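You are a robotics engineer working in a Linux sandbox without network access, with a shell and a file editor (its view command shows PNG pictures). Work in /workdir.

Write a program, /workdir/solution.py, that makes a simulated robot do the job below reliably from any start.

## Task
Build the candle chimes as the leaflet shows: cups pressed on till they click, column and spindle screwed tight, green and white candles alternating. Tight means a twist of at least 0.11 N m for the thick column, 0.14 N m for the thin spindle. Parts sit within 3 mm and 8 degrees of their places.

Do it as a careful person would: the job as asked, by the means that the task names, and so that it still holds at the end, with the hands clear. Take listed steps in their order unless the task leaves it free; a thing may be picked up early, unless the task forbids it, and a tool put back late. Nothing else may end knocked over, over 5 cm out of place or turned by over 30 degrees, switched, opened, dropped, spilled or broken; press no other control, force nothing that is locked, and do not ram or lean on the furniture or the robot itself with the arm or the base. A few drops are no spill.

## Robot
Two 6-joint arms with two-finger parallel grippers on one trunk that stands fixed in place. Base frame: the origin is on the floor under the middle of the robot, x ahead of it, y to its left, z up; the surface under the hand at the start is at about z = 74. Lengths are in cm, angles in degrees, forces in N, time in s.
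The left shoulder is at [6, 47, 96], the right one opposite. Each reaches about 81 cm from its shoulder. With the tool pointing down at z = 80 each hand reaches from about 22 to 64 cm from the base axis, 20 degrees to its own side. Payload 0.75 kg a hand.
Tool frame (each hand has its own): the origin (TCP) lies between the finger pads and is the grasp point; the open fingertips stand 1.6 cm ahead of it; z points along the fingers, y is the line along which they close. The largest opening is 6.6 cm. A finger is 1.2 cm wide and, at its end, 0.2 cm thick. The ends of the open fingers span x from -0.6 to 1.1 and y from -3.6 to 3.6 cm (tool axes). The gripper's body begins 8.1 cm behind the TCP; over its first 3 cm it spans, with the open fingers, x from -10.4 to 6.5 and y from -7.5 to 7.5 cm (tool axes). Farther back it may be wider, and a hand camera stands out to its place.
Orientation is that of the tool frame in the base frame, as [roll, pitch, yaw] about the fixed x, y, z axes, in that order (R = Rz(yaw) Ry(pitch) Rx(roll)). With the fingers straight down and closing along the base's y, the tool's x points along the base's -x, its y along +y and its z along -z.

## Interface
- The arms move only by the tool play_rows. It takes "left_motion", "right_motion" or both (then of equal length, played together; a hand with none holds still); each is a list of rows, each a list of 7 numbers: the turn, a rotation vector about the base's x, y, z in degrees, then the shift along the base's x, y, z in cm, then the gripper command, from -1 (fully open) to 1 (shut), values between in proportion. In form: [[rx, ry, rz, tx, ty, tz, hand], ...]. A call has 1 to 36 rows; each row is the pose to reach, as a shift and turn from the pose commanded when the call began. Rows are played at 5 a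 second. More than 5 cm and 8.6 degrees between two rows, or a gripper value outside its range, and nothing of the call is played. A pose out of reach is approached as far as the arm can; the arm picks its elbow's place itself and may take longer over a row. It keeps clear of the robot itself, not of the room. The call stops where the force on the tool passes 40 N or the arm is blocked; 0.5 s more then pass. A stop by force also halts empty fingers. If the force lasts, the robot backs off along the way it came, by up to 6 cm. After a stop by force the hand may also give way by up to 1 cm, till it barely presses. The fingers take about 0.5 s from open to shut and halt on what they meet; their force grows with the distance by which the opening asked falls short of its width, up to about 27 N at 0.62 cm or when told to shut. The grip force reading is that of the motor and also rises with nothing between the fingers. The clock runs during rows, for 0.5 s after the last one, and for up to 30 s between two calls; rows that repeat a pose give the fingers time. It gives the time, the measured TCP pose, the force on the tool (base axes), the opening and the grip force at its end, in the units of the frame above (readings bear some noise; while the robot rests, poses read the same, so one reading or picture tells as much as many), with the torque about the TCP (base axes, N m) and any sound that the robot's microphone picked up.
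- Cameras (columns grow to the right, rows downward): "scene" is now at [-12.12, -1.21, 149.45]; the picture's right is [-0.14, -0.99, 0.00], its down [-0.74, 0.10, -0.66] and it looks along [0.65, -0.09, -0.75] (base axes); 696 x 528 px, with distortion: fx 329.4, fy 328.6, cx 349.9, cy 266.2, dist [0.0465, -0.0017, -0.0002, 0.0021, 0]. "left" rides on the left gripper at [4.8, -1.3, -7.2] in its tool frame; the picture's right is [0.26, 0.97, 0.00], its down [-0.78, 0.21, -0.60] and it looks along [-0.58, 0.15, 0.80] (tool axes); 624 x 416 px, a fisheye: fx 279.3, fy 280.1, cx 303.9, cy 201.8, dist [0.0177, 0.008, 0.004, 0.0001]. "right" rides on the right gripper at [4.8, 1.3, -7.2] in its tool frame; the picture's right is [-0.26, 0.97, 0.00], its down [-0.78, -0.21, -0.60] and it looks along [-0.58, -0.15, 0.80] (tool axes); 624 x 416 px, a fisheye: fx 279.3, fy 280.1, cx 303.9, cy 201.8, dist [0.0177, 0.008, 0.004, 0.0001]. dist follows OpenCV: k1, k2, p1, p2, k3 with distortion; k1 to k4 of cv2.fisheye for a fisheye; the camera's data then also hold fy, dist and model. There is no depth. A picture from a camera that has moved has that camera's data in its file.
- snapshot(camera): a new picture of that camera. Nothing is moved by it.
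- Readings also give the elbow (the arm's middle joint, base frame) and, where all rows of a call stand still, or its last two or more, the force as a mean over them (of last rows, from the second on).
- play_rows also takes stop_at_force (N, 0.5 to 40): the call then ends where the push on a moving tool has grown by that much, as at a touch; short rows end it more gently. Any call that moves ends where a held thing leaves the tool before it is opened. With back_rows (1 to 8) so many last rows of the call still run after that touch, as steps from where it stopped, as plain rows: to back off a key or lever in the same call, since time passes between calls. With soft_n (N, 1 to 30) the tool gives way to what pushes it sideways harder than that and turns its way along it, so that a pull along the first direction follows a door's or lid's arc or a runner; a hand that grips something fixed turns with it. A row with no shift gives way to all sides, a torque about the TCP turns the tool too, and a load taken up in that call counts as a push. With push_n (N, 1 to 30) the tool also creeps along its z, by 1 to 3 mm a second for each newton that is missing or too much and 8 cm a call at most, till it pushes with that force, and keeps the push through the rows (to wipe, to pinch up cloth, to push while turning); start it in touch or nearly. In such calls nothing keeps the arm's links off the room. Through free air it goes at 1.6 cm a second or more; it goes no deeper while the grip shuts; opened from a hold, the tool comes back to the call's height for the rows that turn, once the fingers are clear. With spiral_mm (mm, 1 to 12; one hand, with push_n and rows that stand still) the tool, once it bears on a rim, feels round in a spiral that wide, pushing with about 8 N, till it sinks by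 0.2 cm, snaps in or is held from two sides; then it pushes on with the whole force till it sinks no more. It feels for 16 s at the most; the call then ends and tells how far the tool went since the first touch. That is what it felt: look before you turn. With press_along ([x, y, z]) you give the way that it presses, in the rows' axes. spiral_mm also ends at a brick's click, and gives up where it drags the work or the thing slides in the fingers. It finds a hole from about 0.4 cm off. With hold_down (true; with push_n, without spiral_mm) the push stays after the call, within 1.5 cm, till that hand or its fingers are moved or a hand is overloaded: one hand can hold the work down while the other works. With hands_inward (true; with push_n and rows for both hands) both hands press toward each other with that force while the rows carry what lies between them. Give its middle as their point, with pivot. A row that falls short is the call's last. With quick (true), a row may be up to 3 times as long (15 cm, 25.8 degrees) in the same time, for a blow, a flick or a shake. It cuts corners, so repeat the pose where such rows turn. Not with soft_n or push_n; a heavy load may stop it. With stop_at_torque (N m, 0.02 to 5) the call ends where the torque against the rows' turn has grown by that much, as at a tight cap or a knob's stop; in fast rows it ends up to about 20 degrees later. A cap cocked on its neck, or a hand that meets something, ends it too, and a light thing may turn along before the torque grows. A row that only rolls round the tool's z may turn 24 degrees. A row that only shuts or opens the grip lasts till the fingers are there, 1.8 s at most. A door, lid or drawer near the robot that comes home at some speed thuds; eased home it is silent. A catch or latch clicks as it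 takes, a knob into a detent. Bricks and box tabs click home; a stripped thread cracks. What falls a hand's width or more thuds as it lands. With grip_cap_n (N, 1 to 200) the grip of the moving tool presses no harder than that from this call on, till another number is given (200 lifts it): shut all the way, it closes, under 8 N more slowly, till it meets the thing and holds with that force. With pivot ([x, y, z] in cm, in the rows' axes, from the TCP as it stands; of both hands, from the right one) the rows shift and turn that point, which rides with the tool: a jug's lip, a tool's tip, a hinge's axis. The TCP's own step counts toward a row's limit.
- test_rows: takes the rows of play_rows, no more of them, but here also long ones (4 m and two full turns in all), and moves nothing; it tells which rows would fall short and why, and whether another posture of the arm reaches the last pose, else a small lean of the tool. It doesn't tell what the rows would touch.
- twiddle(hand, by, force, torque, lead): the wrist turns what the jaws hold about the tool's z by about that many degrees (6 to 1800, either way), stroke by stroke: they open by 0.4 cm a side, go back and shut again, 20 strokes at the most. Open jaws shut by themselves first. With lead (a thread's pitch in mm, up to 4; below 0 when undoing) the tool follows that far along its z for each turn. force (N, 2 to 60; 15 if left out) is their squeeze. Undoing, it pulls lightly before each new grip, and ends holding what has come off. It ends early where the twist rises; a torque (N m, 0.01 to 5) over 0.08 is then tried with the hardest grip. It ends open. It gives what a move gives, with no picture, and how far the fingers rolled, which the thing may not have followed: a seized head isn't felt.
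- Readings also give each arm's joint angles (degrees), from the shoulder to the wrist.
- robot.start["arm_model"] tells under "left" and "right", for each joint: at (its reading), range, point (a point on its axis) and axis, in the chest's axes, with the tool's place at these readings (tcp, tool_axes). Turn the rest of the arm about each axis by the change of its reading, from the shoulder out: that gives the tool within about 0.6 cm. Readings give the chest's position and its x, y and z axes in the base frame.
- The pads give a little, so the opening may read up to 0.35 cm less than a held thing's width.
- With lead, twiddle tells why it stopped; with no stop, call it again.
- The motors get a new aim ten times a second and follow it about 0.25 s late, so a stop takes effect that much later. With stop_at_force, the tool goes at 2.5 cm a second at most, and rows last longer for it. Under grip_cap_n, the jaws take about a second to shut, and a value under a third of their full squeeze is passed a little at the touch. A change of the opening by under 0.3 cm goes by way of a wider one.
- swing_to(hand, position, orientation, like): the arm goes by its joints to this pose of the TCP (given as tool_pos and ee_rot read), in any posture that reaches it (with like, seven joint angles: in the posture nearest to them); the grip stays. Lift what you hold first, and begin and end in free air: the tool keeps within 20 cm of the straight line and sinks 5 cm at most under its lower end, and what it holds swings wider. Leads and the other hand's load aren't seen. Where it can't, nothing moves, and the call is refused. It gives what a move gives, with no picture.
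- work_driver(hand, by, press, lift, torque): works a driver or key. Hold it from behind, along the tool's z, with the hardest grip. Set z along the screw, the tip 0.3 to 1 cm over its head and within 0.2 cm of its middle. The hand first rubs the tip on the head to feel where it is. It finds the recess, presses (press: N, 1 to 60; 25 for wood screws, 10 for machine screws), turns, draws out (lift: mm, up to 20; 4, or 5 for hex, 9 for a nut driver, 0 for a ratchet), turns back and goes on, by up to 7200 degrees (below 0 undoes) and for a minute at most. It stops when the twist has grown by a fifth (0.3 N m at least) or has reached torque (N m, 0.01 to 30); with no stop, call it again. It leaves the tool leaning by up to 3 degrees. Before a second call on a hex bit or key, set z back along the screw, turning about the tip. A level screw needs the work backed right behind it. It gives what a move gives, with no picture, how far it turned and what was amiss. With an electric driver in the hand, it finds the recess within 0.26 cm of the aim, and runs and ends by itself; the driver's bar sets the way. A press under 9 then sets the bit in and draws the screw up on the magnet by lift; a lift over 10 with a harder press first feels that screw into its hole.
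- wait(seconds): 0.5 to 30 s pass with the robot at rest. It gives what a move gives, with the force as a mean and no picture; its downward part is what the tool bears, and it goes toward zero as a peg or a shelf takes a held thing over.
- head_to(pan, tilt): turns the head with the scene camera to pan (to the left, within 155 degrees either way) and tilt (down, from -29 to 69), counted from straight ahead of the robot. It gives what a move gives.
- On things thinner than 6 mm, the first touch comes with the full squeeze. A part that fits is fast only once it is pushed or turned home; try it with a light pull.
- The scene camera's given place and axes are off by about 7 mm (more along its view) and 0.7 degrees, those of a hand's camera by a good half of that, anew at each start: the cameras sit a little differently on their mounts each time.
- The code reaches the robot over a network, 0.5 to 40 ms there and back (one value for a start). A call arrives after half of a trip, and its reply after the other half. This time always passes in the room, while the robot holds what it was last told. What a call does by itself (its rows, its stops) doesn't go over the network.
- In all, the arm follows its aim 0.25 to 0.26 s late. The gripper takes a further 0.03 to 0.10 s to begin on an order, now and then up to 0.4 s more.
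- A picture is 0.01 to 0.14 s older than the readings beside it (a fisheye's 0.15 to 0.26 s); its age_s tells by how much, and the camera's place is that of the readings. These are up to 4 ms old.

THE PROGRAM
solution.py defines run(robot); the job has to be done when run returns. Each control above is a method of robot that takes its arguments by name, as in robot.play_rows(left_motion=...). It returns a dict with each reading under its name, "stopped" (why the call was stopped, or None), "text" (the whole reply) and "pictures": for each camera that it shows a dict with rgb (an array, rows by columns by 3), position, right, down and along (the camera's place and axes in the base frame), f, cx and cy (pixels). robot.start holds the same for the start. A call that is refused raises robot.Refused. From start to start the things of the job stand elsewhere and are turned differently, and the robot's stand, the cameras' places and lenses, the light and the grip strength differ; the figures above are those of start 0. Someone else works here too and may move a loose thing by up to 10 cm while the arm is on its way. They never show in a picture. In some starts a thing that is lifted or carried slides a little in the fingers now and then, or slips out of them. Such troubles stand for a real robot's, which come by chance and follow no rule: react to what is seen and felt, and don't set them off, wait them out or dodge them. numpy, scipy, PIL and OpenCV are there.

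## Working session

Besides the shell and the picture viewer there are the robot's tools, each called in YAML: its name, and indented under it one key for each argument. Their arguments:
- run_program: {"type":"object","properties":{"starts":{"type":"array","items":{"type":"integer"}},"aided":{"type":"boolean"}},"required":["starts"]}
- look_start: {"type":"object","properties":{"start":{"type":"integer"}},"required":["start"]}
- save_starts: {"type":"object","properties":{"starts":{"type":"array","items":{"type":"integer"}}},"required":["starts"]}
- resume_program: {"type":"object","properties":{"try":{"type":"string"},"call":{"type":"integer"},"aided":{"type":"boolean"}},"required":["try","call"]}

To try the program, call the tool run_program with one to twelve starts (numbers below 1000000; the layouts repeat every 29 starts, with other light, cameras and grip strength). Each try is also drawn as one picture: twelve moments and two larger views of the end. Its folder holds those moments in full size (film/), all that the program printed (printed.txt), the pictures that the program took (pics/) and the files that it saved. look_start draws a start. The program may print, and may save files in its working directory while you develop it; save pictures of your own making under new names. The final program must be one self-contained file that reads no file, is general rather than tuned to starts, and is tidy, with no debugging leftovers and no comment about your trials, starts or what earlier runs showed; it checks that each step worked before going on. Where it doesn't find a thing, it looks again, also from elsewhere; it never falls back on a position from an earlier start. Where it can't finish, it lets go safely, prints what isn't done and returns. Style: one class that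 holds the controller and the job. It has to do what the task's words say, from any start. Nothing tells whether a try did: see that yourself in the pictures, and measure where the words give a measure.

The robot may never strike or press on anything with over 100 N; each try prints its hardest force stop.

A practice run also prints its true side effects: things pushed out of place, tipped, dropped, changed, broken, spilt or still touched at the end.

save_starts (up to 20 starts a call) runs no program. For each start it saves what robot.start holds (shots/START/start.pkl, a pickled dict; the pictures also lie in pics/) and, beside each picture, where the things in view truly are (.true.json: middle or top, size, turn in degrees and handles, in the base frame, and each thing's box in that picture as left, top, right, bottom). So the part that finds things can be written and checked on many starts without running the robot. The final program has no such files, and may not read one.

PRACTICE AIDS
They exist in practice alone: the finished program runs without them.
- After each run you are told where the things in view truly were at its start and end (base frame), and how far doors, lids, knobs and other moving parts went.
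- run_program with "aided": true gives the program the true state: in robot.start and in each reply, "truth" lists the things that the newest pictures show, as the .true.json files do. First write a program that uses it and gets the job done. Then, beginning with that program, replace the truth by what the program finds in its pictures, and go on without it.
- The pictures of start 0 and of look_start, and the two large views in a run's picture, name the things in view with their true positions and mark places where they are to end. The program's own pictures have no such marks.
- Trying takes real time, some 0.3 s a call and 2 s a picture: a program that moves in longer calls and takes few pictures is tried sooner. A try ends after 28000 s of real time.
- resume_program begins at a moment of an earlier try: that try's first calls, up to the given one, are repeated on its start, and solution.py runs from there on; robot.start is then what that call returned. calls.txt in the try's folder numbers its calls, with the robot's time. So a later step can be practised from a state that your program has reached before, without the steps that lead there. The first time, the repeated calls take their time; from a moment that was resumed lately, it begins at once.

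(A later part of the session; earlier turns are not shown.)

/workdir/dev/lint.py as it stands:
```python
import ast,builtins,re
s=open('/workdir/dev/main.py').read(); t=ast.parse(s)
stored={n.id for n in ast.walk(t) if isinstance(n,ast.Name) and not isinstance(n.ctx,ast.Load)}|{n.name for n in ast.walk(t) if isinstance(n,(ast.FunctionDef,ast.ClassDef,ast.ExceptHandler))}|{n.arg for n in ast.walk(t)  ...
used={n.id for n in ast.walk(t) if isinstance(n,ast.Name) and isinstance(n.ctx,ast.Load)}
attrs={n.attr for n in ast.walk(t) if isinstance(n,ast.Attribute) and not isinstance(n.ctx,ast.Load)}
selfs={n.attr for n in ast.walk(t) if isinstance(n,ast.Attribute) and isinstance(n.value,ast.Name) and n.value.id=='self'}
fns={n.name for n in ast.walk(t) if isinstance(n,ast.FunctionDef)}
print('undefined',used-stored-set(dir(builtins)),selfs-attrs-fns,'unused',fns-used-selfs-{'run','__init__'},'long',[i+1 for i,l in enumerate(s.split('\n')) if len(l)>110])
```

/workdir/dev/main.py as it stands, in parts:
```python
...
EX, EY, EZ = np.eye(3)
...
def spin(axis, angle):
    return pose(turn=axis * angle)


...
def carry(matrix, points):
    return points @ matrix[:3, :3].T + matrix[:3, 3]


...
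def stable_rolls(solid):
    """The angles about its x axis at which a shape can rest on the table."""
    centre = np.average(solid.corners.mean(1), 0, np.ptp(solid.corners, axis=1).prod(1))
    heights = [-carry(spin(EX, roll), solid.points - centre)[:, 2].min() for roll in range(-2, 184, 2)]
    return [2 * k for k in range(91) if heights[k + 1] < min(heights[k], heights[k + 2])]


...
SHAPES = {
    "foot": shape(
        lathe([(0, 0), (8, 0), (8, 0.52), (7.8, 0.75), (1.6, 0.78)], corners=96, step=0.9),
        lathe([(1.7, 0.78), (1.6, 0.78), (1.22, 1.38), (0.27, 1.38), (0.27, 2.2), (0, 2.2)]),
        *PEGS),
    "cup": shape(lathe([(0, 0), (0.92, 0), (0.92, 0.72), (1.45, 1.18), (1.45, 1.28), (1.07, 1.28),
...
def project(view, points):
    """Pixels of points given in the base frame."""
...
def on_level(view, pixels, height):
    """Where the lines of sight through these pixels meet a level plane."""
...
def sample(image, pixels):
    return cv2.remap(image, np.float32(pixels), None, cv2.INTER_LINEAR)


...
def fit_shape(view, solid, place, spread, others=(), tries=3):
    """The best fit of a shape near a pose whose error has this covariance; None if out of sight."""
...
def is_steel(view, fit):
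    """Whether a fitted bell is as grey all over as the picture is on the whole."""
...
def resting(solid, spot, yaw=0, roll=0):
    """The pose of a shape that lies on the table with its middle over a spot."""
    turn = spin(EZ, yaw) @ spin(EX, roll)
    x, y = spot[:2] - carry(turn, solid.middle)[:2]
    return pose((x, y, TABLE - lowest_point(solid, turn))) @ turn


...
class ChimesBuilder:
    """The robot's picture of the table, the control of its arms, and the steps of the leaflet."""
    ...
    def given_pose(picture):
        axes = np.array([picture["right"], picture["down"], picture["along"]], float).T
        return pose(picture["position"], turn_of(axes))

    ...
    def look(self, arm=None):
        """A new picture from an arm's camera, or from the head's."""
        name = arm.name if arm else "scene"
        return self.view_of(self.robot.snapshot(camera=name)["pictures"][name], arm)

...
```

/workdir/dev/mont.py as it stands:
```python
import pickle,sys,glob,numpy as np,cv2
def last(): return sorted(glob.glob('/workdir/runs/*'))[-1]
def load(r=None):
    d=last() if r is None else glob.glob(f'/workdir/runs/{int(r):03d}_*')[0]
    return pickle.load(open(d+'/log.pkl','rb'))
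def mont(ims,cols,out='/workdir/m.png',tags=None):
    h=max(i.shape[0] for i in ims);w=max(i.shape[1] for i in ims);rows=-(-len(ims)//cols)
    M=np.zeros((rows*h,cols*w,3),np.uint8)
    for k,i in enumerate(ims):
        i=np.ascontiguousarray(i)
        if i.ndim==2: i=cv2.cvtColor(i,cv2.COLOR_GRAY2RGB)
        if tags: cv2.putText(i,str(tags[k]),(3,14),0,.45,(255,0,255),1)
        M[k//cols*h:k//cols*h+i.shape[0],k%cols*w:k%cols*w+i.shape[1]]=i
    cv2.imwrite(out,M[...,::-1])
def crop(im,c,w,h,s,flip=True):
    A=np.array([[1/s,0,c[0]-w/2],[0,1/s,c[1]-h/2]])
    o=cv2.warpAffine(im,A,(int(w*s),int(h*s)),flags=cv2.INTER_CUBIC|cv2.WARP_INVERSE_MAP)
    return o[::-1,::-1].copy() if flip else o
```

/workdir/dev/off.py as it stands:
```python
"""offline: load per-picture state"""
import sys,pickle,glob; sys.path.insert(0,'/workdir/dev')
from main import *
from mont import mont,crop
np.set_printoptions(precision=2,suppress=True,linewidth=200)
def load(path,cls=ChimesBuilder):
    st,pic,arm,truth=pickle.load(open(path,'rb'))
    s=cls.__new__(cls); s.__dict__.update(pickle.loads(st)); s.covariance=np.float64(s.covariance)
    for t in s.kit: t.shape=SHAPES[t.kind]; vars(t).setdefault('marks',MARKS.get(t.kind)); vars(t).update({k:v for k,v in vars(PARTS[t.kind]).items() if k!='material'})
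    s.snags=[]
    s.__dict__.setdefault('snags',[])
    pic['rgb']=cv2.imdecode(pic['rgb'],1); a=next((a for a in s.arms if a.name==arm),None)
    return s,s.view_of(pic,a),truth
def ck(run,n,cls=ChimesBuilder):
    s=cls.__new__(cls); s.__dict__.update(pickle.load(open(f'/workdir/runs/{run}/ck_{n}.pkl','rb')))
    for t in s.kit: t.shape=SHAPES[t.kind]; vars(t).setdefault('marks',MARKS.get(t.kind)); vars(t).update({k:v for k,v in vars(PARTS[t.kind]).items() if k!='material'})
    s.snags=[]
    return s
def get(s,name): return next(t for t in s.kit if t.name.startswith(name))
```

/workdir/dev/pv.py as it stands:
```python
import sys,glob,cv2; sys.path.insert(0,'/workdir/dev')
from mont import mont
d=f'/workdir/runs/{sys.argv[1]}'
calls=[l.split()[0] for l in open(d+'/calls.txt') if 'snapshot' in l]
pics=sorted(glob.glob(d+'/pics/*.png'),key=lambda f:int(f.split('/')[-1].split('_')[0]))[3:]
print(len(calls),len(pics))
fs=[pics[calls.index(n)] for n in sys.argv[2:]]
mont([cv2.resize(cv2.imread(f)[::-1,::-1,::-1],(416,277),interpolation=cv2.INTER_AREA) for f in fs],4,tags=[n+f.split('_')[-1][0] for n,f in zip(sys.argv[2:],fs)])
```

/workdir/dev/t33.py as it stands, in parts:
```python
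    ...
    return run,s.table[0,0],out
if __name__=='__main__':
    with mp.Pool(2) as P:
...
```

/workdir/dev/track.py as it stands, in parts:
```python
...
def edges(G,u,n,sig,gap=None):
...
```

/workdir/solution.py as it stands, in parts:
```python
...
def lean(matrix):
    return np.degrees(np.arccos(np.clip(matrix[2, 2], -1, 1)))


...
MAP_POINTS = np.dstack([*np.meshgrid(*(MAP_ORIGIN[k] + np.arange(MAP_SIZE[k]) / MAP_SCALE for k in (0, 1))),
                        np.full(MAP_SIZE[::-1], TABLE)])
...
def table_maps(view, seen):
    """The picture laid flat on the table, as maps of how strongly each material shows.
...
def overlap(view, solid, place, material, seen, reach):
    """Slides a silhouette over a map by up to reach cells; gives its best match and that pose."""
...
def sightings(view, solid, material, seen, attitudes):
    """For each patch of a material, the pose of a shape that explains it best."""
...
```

```bash
cd /workdir; cat > dev/t34.py <<'E'
from off import *
import json
d='/workdir/runs/070_start520010'
calls=[l.split()[0] for l in open(d+'/calls.txt') if 'snapshot' in l]
pics=sorted(glob.glob(d+'/pics/*.png'),key=lambda f:int(f.split('/')[-1].split('_')[0]))[3:]
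def view(n):
    f=pics[calls.index(str(n))]; p=json.load(open(f[:-3]+'json'))
    return SimpleNamespace(rgb=cv2.imread(f)[...,::-1].copy(),pose=ChimesBuilder.given_pose(p),slopes={},mask=1,focal=np.array([p['f'],p['fy']]),fisheye=True,centre=np.array([p['cx'],p['cy']]),dist=np.array(p['dist'],float),arm=1)
P={530:(198,174),538:(189,166),540:(203,140),542:(190,142),560:(212,162),562:(214,155),566:(394,222)}
if __name__=='__main__':
  B=SHAPES['bell']; print(stable_rolls(B)); ims=[]
  for n,(u,w) in P.items():
    v=view(n); px=np.array([623-u*1.5,415-w*1.5]); spot=on_level(v,[px],75.2)[0]
    sp=np.diag([3,3,3,.4,.4,.15])**2; res={}
    for roll in stable_rolls(B):
        fs=[fit_shape(v,B,resting(B,spot,y,roll),sp,(),1) for y in range(0,360 if roll else 1,10)]
        res[roll]=max(filter(None,fs),key=lambda f:f.score)
    print(n,spot,*['%d: %.2f w%.0f %s'%(r,f.score,f.weight,is_steel(v,f)) for r,f in res.items()],sep=' | ')
    f=max(res.values(),key=lambda f:f.score)
    im=crop(v.rgb,px,72,72,3.2,False); ims.append(im.copy())
    for q in project(v,carry(f.pose,f.edges.points)): cv2.circle(im,tuple(np.int32((q-px+36)*3.2).tolist()),1,(0,0,255),-1)
    ims.append(im)
  mont(ims[::2]+ims[1::2],7)
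E
cd dev; OMP_NUM_THREADS=1 python3 t34.py
```

```text
[0, 136, 180]
530 | [ 28.12 -20.89  75.2 ] | 0: 0.47 w38 True | 136: 0.81 w35 True | 180: 0.40 w33 True
538 | [ 27.87 -20.98  75.2 ] | 0: 0.44 w38 True | 136: 0.82 w34 True | 180: 0.45 w33 True
540 | [ 27.58 -20.86  75.2 ] | 0: 0.31 w45 True | 136: 0.58 w44 True | 180: 0.32 w40 True
542 | [ 27.71 -20.63  75.2 ] | 0: 0.36 w46 True | 136: 0.59 w39 True | 180: 0.33 w40 True
560 | [ 27.75 -20.93  75.2 ] | 0: 0.31 w49 True | 136: 0.58 w43 True | 180: 0.32 w42 True
562 | [ 27.89 -21.    75.2 ] | 0: 0.36 w47 True | 136: 0.58 w41 True | 180: 0.32 w41 True
566 | [ 27.84 -21.67  75.2 ] | 0: 0.50 w28 True | 136: 0.89 w17 True | 180: 0.54 w24 True
```

View /workdir/m.png

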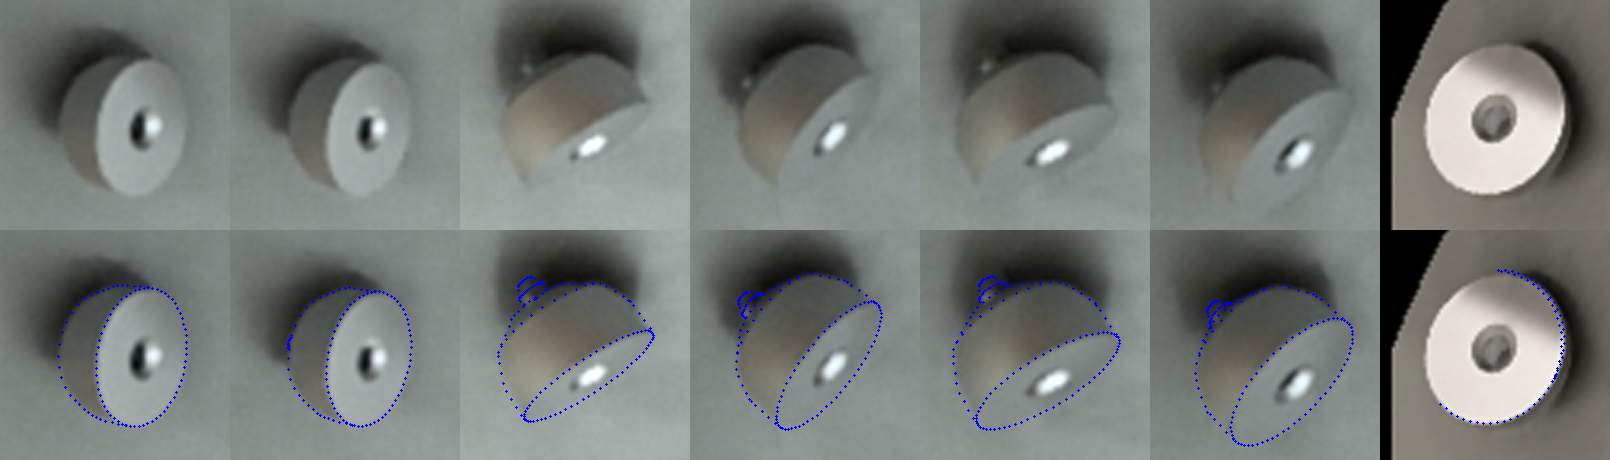

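```bash
cd /workdir; sed -n '505,546p' runs/070_start520010/calls.txt | awk '{printf "%s:%d:%s ",$1,$2,substr($4,1,2)}'; python3 dev/pv.py 070_start520010 505 508 512 515 519 530 532 534; cat > dev/t35.py <<'E'
from t34 import *
B=SHAPES['bell']
def bl(c): return (c[...,2]+3.0)/(c[...,:2].max(-1)+3.0)
for n,(u,w) in P.items():
    v=view(n); px=np.array([623-u*1.5,415-w*1.5]); spot=on_level(v,[px],75.2)[0]
    f=max(filter(None,[fit_shape(v,B,resting(B,spot,y,136),np.diag([3,3,3,.4,.4,.15])**2,(),1) for y in range(0,360,10)]),key=lambda f:f.score)
    pts=np.concatenate([EZ+(f.edges.points[f.edges.rim]-EZ)*k for k in (.2,.4,.6,.8)])
    ins=sample(v.rgb,project(v,carry(f.pose,pts))[None]); wh=v.rgb[::8,::8]
    print(n,np.percentile(bl(ins),[5,12,25,50])/np.median(bl(wh[wh[...,1]>25])))
E
cd dev; OMP_NUM_THREADS=1 python3 t35.py
```

```text
505:851:sn 506:861:pl 507:864:pl 508:864:sn 509:866:pl 510:868:pl 511:874:pl 512:874:sn 513:877:pl 514:879:pl 515:879:sn 516:881:pl 517:883:pl 518:884:pl 519:884:sn 520:890:pl 521:894:pl 522:896:pl 523:899:pl 524:900:pl 525:901:pl 526:902:pl 527:904:pl 528:908:pl 529:909:pl 530:909:sn 531:915:pl 532:915:sn 533:920:pl 534:920:sn 535:922:pl 536:923:pl 537:927:pl 538:927:sn 539:932:pl 540:932:sn 541:937:pl 542:937:sn 543:942:pl 544:948:pl 545:948:sn 546:959:pl 165 165
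530 [0.97 0.99 1.02 1.03]
538 [0.96 0.98 1.   1.03]
540 [0.88 0.89 0.9  0.94]
542 [0.9  0.91 0.94 0.98]
560 [0.9  0.91 0.93 0.97]
562 [0.89 0.9  0.93 0.98]
566 [1.04 1.05 1.07 1.09]
```

View /workdir/m.png

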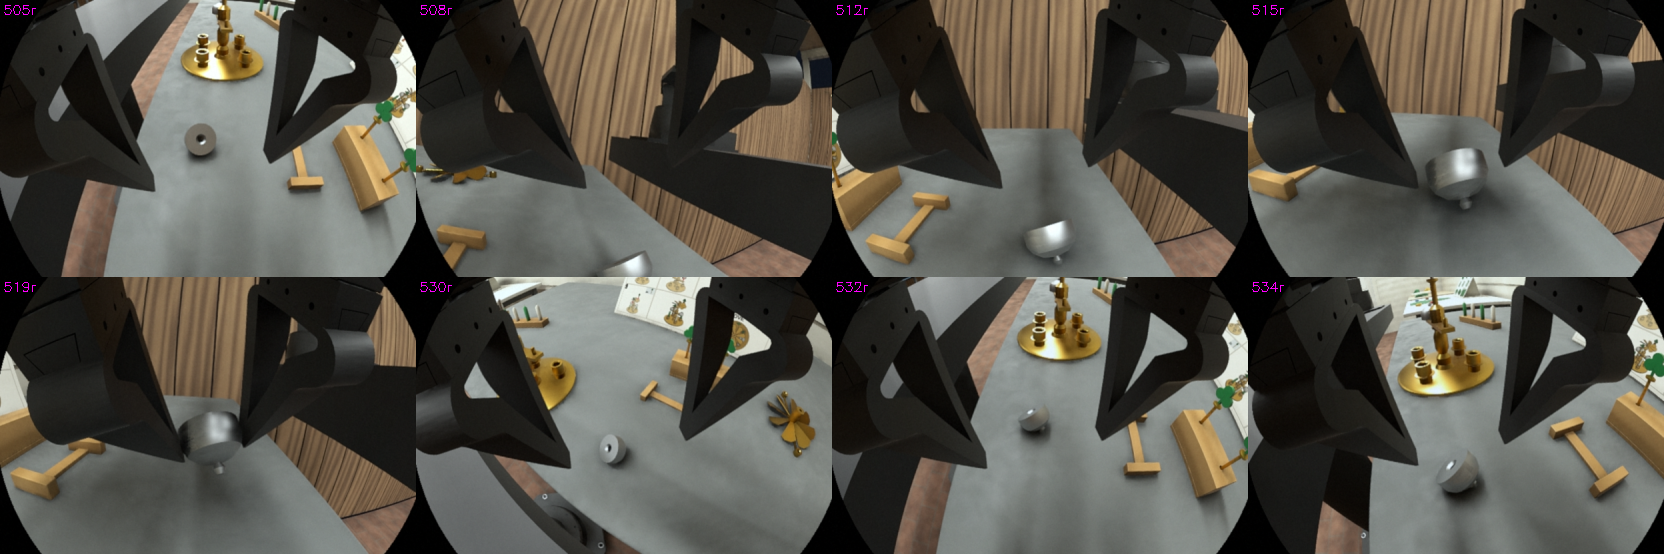

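```bash
cd /workdir; cmp solution.py dev/final_070.py && echo same; cat > dev/t36.py <<'E'
from t34 import *
B=SHAPES['bell']
att=lambda step:[(y,r) for r in stable_rolls(B) for y in range(0,360 if r%180 else 1,step)]
def true(n):
    u,w=P[n]; v=view(n); spot=on_level(v,[np.array([623-u*1.5,415-w*1.5])],75.2)[0]
    return v,max(filter(None,[fit_shape(v,B,resting(B,spot,y,136),np.diag([5,5,5,.4,.4,.15])**2,(),1) for y in range(0,360,10)]),key=lambda f:f.score)
mid=lambda p:carry(p,B.middle)
for a,bs in ((538,(540,542)),(530,(560,562))):
    v,f=true(a); seen=np.linalg.norm(MAP_POINTS-mid(f.pose),axis=2)<4.5
    m=table_maps(v,1); S=sightings(v,B,m['steel'],np.float32(seen*m['seen']),att(12))
    print(a,'true lean %.0f'%lean(f.pose),mid(f.pose))
    for p in S:
        sc,p=overlap(v,B,p,m['steel'],np.float32(seen),3)
        c=fit_shape(v,B,p,np.diag([.5,.5,5,.7,.7,.15])**2)
        print('  sighted %.2f lean %.0f'%(sc,lean(p)),mid(p)-mid(f.pose),'cred %.2f'%c.score)
        for b in bs:
            w,g=true(b); spot=mid(g.pose)+mid(p)-mid(f.pose)
            for name,d in (('upright',[.3,.3,.3,.5,.5,.1]),('lying',[8,8,6,.5,.5,.5]),('wide',[3,3,3,.8,.8,.1])):
                fs=[(fit_shape(w,B,resting(B,spot,*x),np.diag(d)**2,(),1),x) for x in att(10)]
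                fs=sorted(((round(q.score,2),round(q.surprise),x) for q,x in fs if q),reverse=True)
                print('    ',b,name,*['%.2f/%d%s'%x for x in fs[:3]])
E
cd dev; OMP_NUM_THREADS=1 python3 t36.py
```

```text
same
538 true lean 133 [ 28.31 -21.1   75.06]
  sighted 0.90 lean 180 [-0.99 -1.1   0.28] cred 0.41
     540 upright 0.37/1(240, 136) 0.35/9(70, 136) 0.35/1(230, 136)
     540 lying 0.44/9(0, 136) 0.42/9(40, 136) 0.42/2(260, 136)
     540 wide 0.39/11(40, 136) 0.39/2(230, 136) 0.39/1(250, 136)
     542 upright 0.35/7(50, 136) 0.33/7(130, 136) 0.33/7(120, 136)
     542 lying 0.39/6(40, 136) 0.38/9(60, 136) 0.37/12(70, 136)
     542 wide 0.38/3(50, 136) 0.36/4(40, 136) 0.35/5(60, 136)
530 true lean 133 [ 28.48 -20.97  75.04]
  sighted 0.89 lean 180 [-0.91 -0.98  0.3 ] cred 0.37
     560 upright 0.40/7(150, 136) 0.35/1(230, 136) 0.33/8(50, 136)
     560 lying 0.38/11(0, 136) 0.38/10(60, 136) 0.38/8(50, 136)
     560 wide 0.57/6(60, 136) 0.37/4(50, 136) 0.37/3(150, 136)
     562 upright 0.55/7(50, 136) 0.38/8(60, 136) 0.33/6(20, 136)
     562 lying 0.35/6(30, 136) 0.33/6(120, 136) 0.33/5(80, 136)
     562 wide 0.58/3(50, 136) 0.55/6(60, 136) 0.33/2(20, 136)
```

```bash
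cd /workdir; cat > dev/t37.py <<'E'
from t34 import *
import main,inspect,time
B=SHAPES['bell']
att=lambda step:[(y,r) for r in stable_rolls(B) for y in range(0,360 if r%180 else 1,step)]
mid=lambda p:carry(p,B.middle)
def true(n):
    u,w=P[n]; v=view(n); spot=on_level(v,[np.array([623-u*1.5,415-w*1.5])],75.2)[0]
    return v,max(filter(None,[fit_shape(v,B,resting(B,spot,y,136),np.diag([5,5,5,.4,.4,.15])**2,(),1) for y in range(0,360,10)]),key=lambda f:f.score)
T={n:true(n) for n in (540,542,560,562)}
src=inspect.getsource(main.likely_twists)
ring=[np.zeros(3)]+[1.3*spin(EZ,a)[:3,0] for a in range(15,360,60)]
for const in (40,10):
  exec(src.replace('+ 40',f'+ {const}'),vars(main))
  for rn,R in (('one',ring[:1]),('ring',ring)):
    for name,d in (('upright',[.3,.3,.3,.5,.5,.1]),('lying',[8,8,6,.5,.5,.5]),('narrow',[3,3,5,.35,.35,.15])):
      o=[]; t0=time.time()
      for n,(w,g) in T.items():
        spot=mid(g.pose)+[-1,-1.05,0]
        fs=[fit_shape(w,B,resting(B,spot+r,*x),np.diag(d)**2,(),1) for x in att(10 if rn=='one' else 20) for r in R]
        f=max(filter(None,fs),key=lambda f:f.score-.003*f.surprise)
        h=fit_shape(w,B,f.pose,np.diag([8,8,6,.5,.5,.5])**2)
        o.append('%.2f(%.1f)>%.2f'%(f.score,np.linalg.norm(mid(f.pose)-mid(g.pose)),h.score))
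      print(const,rn,name,*o,'%.1fs'%((time.time()-t0)/4))
E
cd dev; OMP_NUM_THREADS=1 python3 t37.py
```

```text
40 one upright 0.35(1.4)>0.38 0.36(0.8)>0.36 0.39(0.8)>0.38 0.54(0.1)>0.58 0.6s
40 one lying 0.43(1.1)>0.47 0.39(1.6)>0.37 0.43(1.6)>0.45 0.34(1.5)>0.43 1.3s
40 one narrow 0.41(1.4)>0.37 0.36(0.9)>0.34 0.37(0.8)>0.56 0.34(1.1)>0.40 0.7s
40 ring upright 0.44(0.1)>0.56 0.45(0.1)>0.60 0.43(0.1)>0.57 0.38(0.1)>0.57 1.9s
40 ring lying 0.56(0.2)>0.55 0.60(0.2)>0.60 0.57(0.2)>0.58 0.59(0.2)>0.59 4.8s
40 ring narrow 0.57(0.0)>0.57 0.60(0.0)>0.60 0.59(0.0)>0.58 0.56(0.0)>0.57 2.1s
10 one upright 0.37(1.4)>0.38 0.36(1.6)>0.37 0.38(0.9)>0.35 0.33(1.8)>0.37 0.6s
10 one lying 0.43(1.1)>0.48 0.39(1.5)>0.41 0.43(1.6)>0.45 0.34(1.5)>0.43 1.3s
10 one narrow 0.41(1.4)>0.37 0.36(0.9)>0.34 0.37(0.8)>0.37 0.35(1.9)>0.35 0.7s
10 ring upright 0.44(0.1)>0.43 0.45(0.1)>0.41 0.43(0.1)>0.57 0.38(0.1)>0.57 1.8s
10 ring lying 0.56(0.2)>0.33 0.44(0.6)>0.29 0.43(0.9)>0.42 0.60(0.1)>0.57 4.9s
10 ring narrow 0.57(0.0)>0.57 0.60(0.0)>0.60 0.59(0.0)>0.58 0.56(0.0)>0.57 2.1s
```

```bash
cd /workdir; ls; ls dev | head -100; cmp solution.py dev/final_070.py && echo same; wc -l solution.py; cat dev/build.sh
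```

```text
dev
m.png
m1.png
pics
runs
shots
solution.py
src
start0
D.pkl
W.pkl
__pycache__
at.py
ba.py
bar.py
bellfit.py
bellset.py
build.sh
cache
cam.py
cl.py
drop.py
drop2.py
ed.py
exp.py
fin.py
final_064.py
final_070.py
fp.py
fs.py
harness.py
jd.py
last.py
lay.py
lg.sh
lib.py
lint.py
main.py
mock.py
mon.sh
mont.py
off.py
par.json
plot.py
pv.py
rp.py
rt.py
run.py
sc.py
sel.py
sh.py
shapes.py
slides.py
src_032
src_037
src_041
src_047
src_052
src_055
src_058
src_060
src_064
src_067
src_070
src_old
ss.py
stub.py
sym.py
symf.sh
t1.py
t10.py
t11.py
t12.py
t13.py
t14.py
t15.py
t16.py
t17.py
t18.py
t19.py
t2.py
t20.py
t21.py
t22.py
t23.py
t24.py
t25.py
t26.py
t27.py
t28.py
t29.py
t3.py
t30.py
t31.py
t32.py
t33.py
t34.py
t35.py
t36.py
t37.py
t4.py
t5.py
t6.py
t7.py
t8.py
t9.py
tb.py
track.py
zb.py
same
2267 solution.py
cd /workdir; cat src/*.py > dev/main.py
python3 /workdir/dev/lint.py
```

```bash
cd /workdir; cat src/e_find.py
```

```text
    # ---- Finding things ----

    def lose(self, thing):
        self.attach(thing, None, self.where(thing), np.zeros(6))
        thing.found, thing.sure, thing.tight, thing.seat = False, False, False, None

    def attitudes(self, thing, step):
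        """The yaws and rolls that a loose thing may have; once the work is under way it may lie."""
        may_lie = self.surveyed and thing.entry and thing.parent is None
        return [(yaw, roll) for roll in (stable_rolls(thing.shape) if may_lie else [0])
                for yaw in range(0, 360 if roll % 180 else max(thing.period, 1), step)]

    def sight(self, view):
        """Looks for the missing things in those parts of a picture that nothing known explains."""
        def cover(solid, place):
            return 1 - cv2.dilate(silhouette(view, solid, place), np.ones((3, 3)))

        def strayed(place, sort):
            return self.surveyed * min(0.3, np.linalg.norm((place - wanted[sort].local)[:2, 3]) / 100)

        def is_credible(place, kind):
            # Any shadow looks like steel on the map, and the floor by the table may look like brass.
            if not view.arm or kind != "bell" and place[0, 3] > self.table[0, 0] + 1:
                return True
            spread = np.diag([0.5, 0.5, 5, 0.7, 0.7, 0.15]) ** 2
            fit = fit_shape(view, SHAPES[kind], place, spread, self.screens(view))
            if not (fit and fit.score > 0.27 and fit.edges.share > 0.4):
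                return False
            if kind == "bell":
                return is_steel(view, fit)
            return carry(place, SHAPES[kind].middle)[0] > near_edge(view, maps) + 0.2

        sorts = {(thing.kind, thing.material): thing for thing in self.kit
                 if not thing.found and (self.surveyed or thing.kind not in ("candle", "striker"))}
        if not sorts:
            return
        seen = 1
        if not view.arm:
            maps = table_maps(view, seen)
            seen, self.table, self.leaflets = maps["seen"], table_top(maps["bare"]), maps["leaflets"]
        # The robot's plate may hide the table's near edge from the head.
        corner = self.table[0] - [10 if self.table[0, 0] < 26 else 1.5 if view.arm else 0, 0]
        seen = seen * ((MAP_POINTS[..., :2] > corner) & (MAP_POINTS[..., :2] < self.table[1])).all(2)
        for solid, place in self.screens(view) + [(leaflet, np.eye(4)) for leaflet in self.leaflets]:
            seen = seen * cover(solid, place)
        maps = table_maps(view, seen)
        seen = maps["seen"]
        hits = [(0, place, sort) for sort, thing in sorts.items()
                for place in sightings(view, thing.shape, maps[sort[1]], seen, self.attitudes(thing, 12))
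                if is_credible(place, thing.kind)]
        while True:
            wanted = {(thing.kind, thing.material): thing for thing in self.kit if not thing.found}
            hits = [(*overlap(view, SHAPES[sort[0]], place, maps[sort[1]], seen, 3), sort)
                    for _, place, sort in hits if sort in wanted]
            hits = [(match, place, sort) for match, place, sort in hits if match > 0.5 and not any(
                kind == sort[0] and np.linalg.norm(carry(place, SHAPES[kind].middle) - spot) < 2
                for kind, spot in self.mirages)]
            if not hits:
                return
            match, place, sort = max(hits, key=lambda hit: (hit[0] > 0.6, hit[0] - strayed(*hit[1:])))
            if match < 0.6:
                return
            self.note(view, wanted[sort], place)
            seen = seen * cover(SHAPES[sort[0]], place)
            if wanted[sort].holds and not self.surveyed:
                self.stock(view, wanted[sort], maps["green"])
                for thing in self.things:
                    seen = seen * cover(thing.shape, self.where(thing))

    def is_over_foot(self, point):
        return np.linalg.norm(point[:2] - self.middle(self.foot)[:2]) < FOOT_RADIUS

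    def lies_on_foot(self, thing):
        return thing is not self.foot and not thing.parent and self.is_over_foot(self.middle(thing))

    def rummage(self, view, thing):
        """Looks for a lost part on the foot, where only edges that nothing else explains give it away."""
        others, unexplained = self.screens(view), np.ones(view.rgb.shape, np.float32)
        for item in self.things:
            edges = outline(view, item.shape, self.where(item), self.screens(view, item))
            for pixel, normal in zip(edges.pixels, edges.normals) if edges else ():
                ends = np.int32(pixel + np.outer([-4, 4], normal[::-1] * [1, -1]) + 0.5)
                cv2.polylines(unexplained, [ends], False, 0, 3)
        view = SimpleNamespace(**{**vars(view), "slopes": {}, "mask": unexplained})
        spread = np.diag([5, 5, 7, 0.6, 0.6, 0.1]) ** 2
        spots = filter(self.is_over_foot, MAP_POINTS[::10, ::10].reshape(-1, 3))
        places = [raised(resting(thing.shape, spot, *attitude), FOOT_TOP)
                  for spot, attitude in itertools.product(spots, self.attitudes(thing, 24))]
        fits = [fit_shape(view, thing.shape, place, spread, others, 1) for place in places]
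        merit, place = max((((fit.score - 0.15) * fit.edges.share ** 0.5, fit.pose) for fit in fits if fit),
                           key=lambda pair: pair[0], default=(0, None))
        if merit > 0.18:
            self.note(view, thing, place)

    def note(self, view, thing, place):
        """Enters a newly sighted thing, whose place is as uncertain as the camera's."""
        def seen_at(errors):
            camera = self.camera_pose(view, errors)
            ray = camera[:3, :3] @ carry(inverse(view.pose), middle)
            return pose(camera[:3, 3] + ray * (middle[2] - camera[2, 3]) / ray[2])

        if self.riders(thing):
            change = turn_of(thing.local @ inverse(place))[2]
            place = place @ spin(EZ, thing.period * round(change / thing.period) if thing.period else change)
        middle, propped = carry(place, thing.shape.middle), thing.kind == "bar" or lean(place) > 1
        doubt = [8, 8, 6, 0.5, 0.5, 0.5] if propped else [0, 0, 6 * (thing.period > 0), 0.5, 0.5, 0.01]
        self.attach(thing, None, raised(place, 0.5 * (thing.kind == "bar")), doubt)
        self.tie(thing, self.sensitivity(seen_at, view.slots, middle))
        thing.found, thing.sighted = True, middle

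    def stock(self, view, holder, green):
        """Expects a part in each socket of a holder, the green ones where the picture is greenest."""
        kind, offsets = holder.holds
        places = [self.where(holder) @ pose((x, 0, 0.5)) for x in offsets]
        places.sort(key=lambda place: -(green * silhouette(view, SHAPES[kind], place)).sum())
        parts = sorted((thing for thing in self.kit if thing.kind == kind), key=lambda thing: thing.material)
        for thing, place in zip(parts, places):
            self.attach(thing, holder, place, [1, 1, 6 * (thing.period > 0), 0.1, 0.1, 0.04])
            thing.found, thing.sighted = True, self.middle(thing)

    def examine(self, view, thing):
        """Tries all attitudes that a thing may have and keeps the one that explains most edges."""
        def merit(fit, place):
            extent = (fit.weight / max(other.weight for other, _ in fits)) ** (1 if thing.parent else 0.5)
            turn = np.linalg.norm(turn_of(place @ inverse(now))) / fit.edges.share
            return ((fit.score - 0.3) * extent - 0.003 * fit.surprise - 0.03 * (lean(place) > 30)
                    - turn / (2500 if thing.sure or thing.parent else 9000))

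        now = self.where(thing)
        if thing.parent in self.arms:
            pinch = self.where(thing.parent) @ pose(PINCH)
            axes = [EY, thing.local[:3, 2]] if thing.kind == "bar" else [EY]
            places = [pinch @ spin(axis, turn) @ inverse(pinch) @ now
                      for axis in axes for turn in range(-80, 81, 16)]
        elif thing.parent or self.riders(thing):
            places = [now @ spin(EZ, turn - thing.period / 2) for turn in range(0, thing.period, 9)]
        else:
            height = max(FOOT_TOP * self.lies_on_foot(thing),
                         (lowest_point(thing.shape, now) - TABLE) * (thing.kind == "bar"))
            places = [raised(resting(thing.shape, self.middle(thing), *attitude), height)
                      for attitude in self.attitudes(thing, 10)]
        if len(places) < 2:
            return
        solid, others = self.with_riders(view, thing)
        fits = [(self.match(view, thing, solid, place, others, 1), place) for place in [now, *places]]
        fits = [(fit, place) for fit, place in fits
                if fit and fit.good and (thing.parent or fit.edges.share > 0.15)]
        best = max(fits, key=lambda pair: merit(*pair), default=None)
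        if best and merit(*best) > 0:
            thing.local = inverse(self.where(thing.parent)) @ best[1]

    def observe(self, arm, reach=24, target=None):
        """Looks with a hand's camera and brings what is near up to date; names what it has seen."""
        def distance(thing):
            return np.linalg.norm(self.middle(thing) - view.pose[:3, 3])

        def rank(thing):
            doubt = 1 + 2 * (thing is not self.foot) + 2 * (thing.turned or not thing.sure)
            return doubt * distance(thing) / thing.shape.radius

        view = self.look(arm)
        view.seen = [thing for thing in sorted(self.things, key=rank)
                     if distance(thing) < reach + thing.shape.radius and self.check(
                         view, thing, thing is target or distance(thing) < 26 + 2 * thing.shape.radius)]
        if not self.surveyed:
            self.sight(view)
        return view

    def check(self, view, thing, close):
        """Tells whether a view shows a thing where it should be; a plain view settles any doubt."""
        solid, others = self.with_riders(view, thing)
        edges = outline(view, solid, self.where(thing), others)
        enough = 0.25 if thing.seat else 0.6
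        plain = close and edges is not None and edges.share > enough
        if not edges or not (thing.sure or plain or thing is self.foot):
            return False
        if thing.turned or not thing.sure:
            self.examine(view, thing)
        fit = self.track(view, thing)
        if not fit or not fit.good:
            if plain and thing.seat and thing.parent.period:
                self.loosen(thing.parent, [0, 0, 1.5, 0, 0, 0])
            elif plain and not thing.seat and thing.parent not in self.arms:
                self.unsettle(thing, 0.4 * thing.sure)
                thing.sure = False
            return False
        plain = plain and fit.edges.share > enough / 2 and lowest_point(thing.shape, fit.pose) > TABLE - 0.8
        if plain and thing.kind == "candle":
            plain = fit.score > 0.44
            if plain and not thing.seat and (colour := wax_colour(view, fit)):
                thing.greenness += 0.4 * fit.edges.share * ((colour == "green") - thing.greenness)
                self.sort_candles()
        elif plain and thing.kind == "bell" and not thing.parent:
            others = self.cloud(*[item for item in self.things if item is not thing]) - self.middle(thing)
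            plain = is_steel(view, fit) and np.linalg.norm(others, axis=1).min(initial=9) > 1.2
        thing.sure = thing.sure or plain
        if plain and not thing.parent:
            self.ground(thing)
        thing.turned = thing.turned and fit.edges.share < 0.25
        return True

    def sort_candles(self):
        """Shares out the colours of the loose candles anew, by how green each has looked so far."""
        loose = [thing for thing in self.kit if thing.kind == "candle" and not thing.seat]
        colours = sorted(thing.material for thing in loose)
        for thing, colour in zip(sorted(loose, key=lambda thing: -thing.greenness), colours):
            thing.material = colour

    def viewpoint(self, arm, point, turns, target):
        """What it costs an arm to see a point well with its camera, and the pose for that."""
        heights = (84, 88, 93, 99) if target and self.surveyed else (88, 93, 99)
        eye, points, options = SimpleNamespace(arm=None), self.obstacles(), []
        screens, around = self.screens(eye, target), point + corners_of([np.outer([-1, 1], [1.5, 1.5, 1])])
        for back, height, turn in itertools.product((6, 12, 20, 30), heights, turns):
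            yaw = heading(point - arm.shoulder[:3, 3]) + turn
            tool = downward((*(point - back * spin(EZ, yaw)[:3, 0])[:2], height), yaw, 15 * (back > 10))
            if self.clearance(arm, tool, FULL_OPENING, points) > 2.5 and tool[0, 3] < 56 and tool[1, 3] > -54:
                eye.pose = tool @ arm.mount
                distance = np.linalg.norm(eye.pose[:3, 3] - point)
                cost = self.strain(arm, tool) + distance / 8 + (distance > 28) + abs(turn) / 200
                cost += 3 * hidden(eye, around, screens).mean() + 0.3 * (arm.parked > 0)
                options.append((cost, arm, tool))
        return min(options, key=lambda option: option[0], default=(np.inf, arm, None))

    def visit(self, point, turns=(0, -60, 60, -120, 120), target=None):
        """Looks at a point with the free hand that gets the best view of it."""
        cost, arm, tool = min((self.viewpoint(arm, point, turns, target)
                               for arm in self.arms if not self.load(arm)), key=lambda way: way[0])
        if cost == np.inf:
            return None
        arm.opening = FULL_OPENING
        self.travel(arm, tool)
        return self.observe(arm, 38, target)

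    def search_views(self, thing):
        """Views in which to look for a thing: where it was, from the head, then all over the table."""
        if self.surveyed:
            yield self.visit(self.middle(thing))
        for arm in self.arms:
            self.park(arm, 49)
        yield self.look()
        for turn in (0, -70, 70) if self.surveyed and thing.entry else ():
            if view := self.visit(self.middle(self.foot), (turn,), self.foot):
                self.rummage(view, thing)
                yield view
        for x, turns in ((24, (-120, 120)), (44, (-60, 60)), (62, (0,))):
            for y in (0, 20, 40, -20, -40, -58):
                yield self.visit(np.array([x, y, TABLE]), turns)

    def suppose(self, thing):
        """A part that was lost over a free seat or socket is first looked for in there."""
        for seat in self.seats + self.sockets(thing):
            local = self.offset(thing, seat)
            if self.suits(thing, seat) and np.linalg.norm(local[:2, 3]) < 1.5 and not self.occupant(seat):
                self.attach(thing, seat.parent, self.where(seat) @ spin(EZ, heading(local[:2, 0])),
                            [2, 2, 8 * (thing.period > 0), 0.1, 0.1, 0.3])
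                thing.found, thing.sighted = True, np.zeros(3)
                thing.seat = seat if seat.final and thing.kind != "cup" else None

    def search(self, thing):
        """Looks for a missing thing from more and more places, a step at a time."""
        for _ in range(2):
            yield self.suppose(thing)
            yield from map(self.sight, filter(None, self.search_views(thing)))
            self.mirages = []
        raise LookupError(f"{thing.name} is nowhere to be seen")

    def verify(self, thing, last_place):
        """Looks closely at a sighted thing, and takes the sighting back if it is not there."""
        for turns in ((0, -60, 60, -120, 120), (-35, 35, -95, 95)):
            self.visit(self.middle(thing), turns, thing)
            if thing.sure:
                return
        self.mirages.append((thing.kind, thing.sighted))
        self.lose(thing)
        thing.local = last_place

    def find_all(self):
        """Makes sure of everything, beginning near the hand that is out.

        All sightings are checked before any search, as one thing may have been taken for another.
        """
        def distance(thing):
            hand = self.where(min(self.arms, key=lambda arm: arm.parked))
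            return np.linalg.norm(self.middle(thing) - hand[:3, 3])

        self.mirages = []
        searches = {thing.name: self.search(thing) for thing in self.kit}
        last_places = {thing.name: self.where(thing) for thing in self.kit}
        while doubtful := [thing for thing in self.kit if not thing.sure and thing.kind != "rest"]:
            if sighted := [thing for thing in self.things if not thing.sure]:
                thing = min(sighted, key=lambda thing: (thing.kind == "rest", distance(thing)))
                self.verify(thing, last_places[thing.name])
            else:
                next(searches[min(doubtful, key=lambda thing: thing.found).name])

    def survey(self):
        """Finds everything on the table and calibrates the arms on it."""
        for arm in self.arms:
            self.park(arm, 49)
        self.sight(self.look())
        if not self.foot.found:
            self.find_all()
        for arm in sorted(self.arms, key=lambda arm: arm.side * self.middle(self.foot)[1]):
            for turns in ((0,), (30, 60), (-30, -60)):
                cost, _, tool = self.viewpoint(arm, self.middle(self.foot), turns, self.foot)
                if cost < np.inf:
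                    self.travel(arm, tool)
                    view = self.observe(arm, 40)
            self.track_fingers(view)
        self.find_all()
        self.surveyed = True
        return True
```

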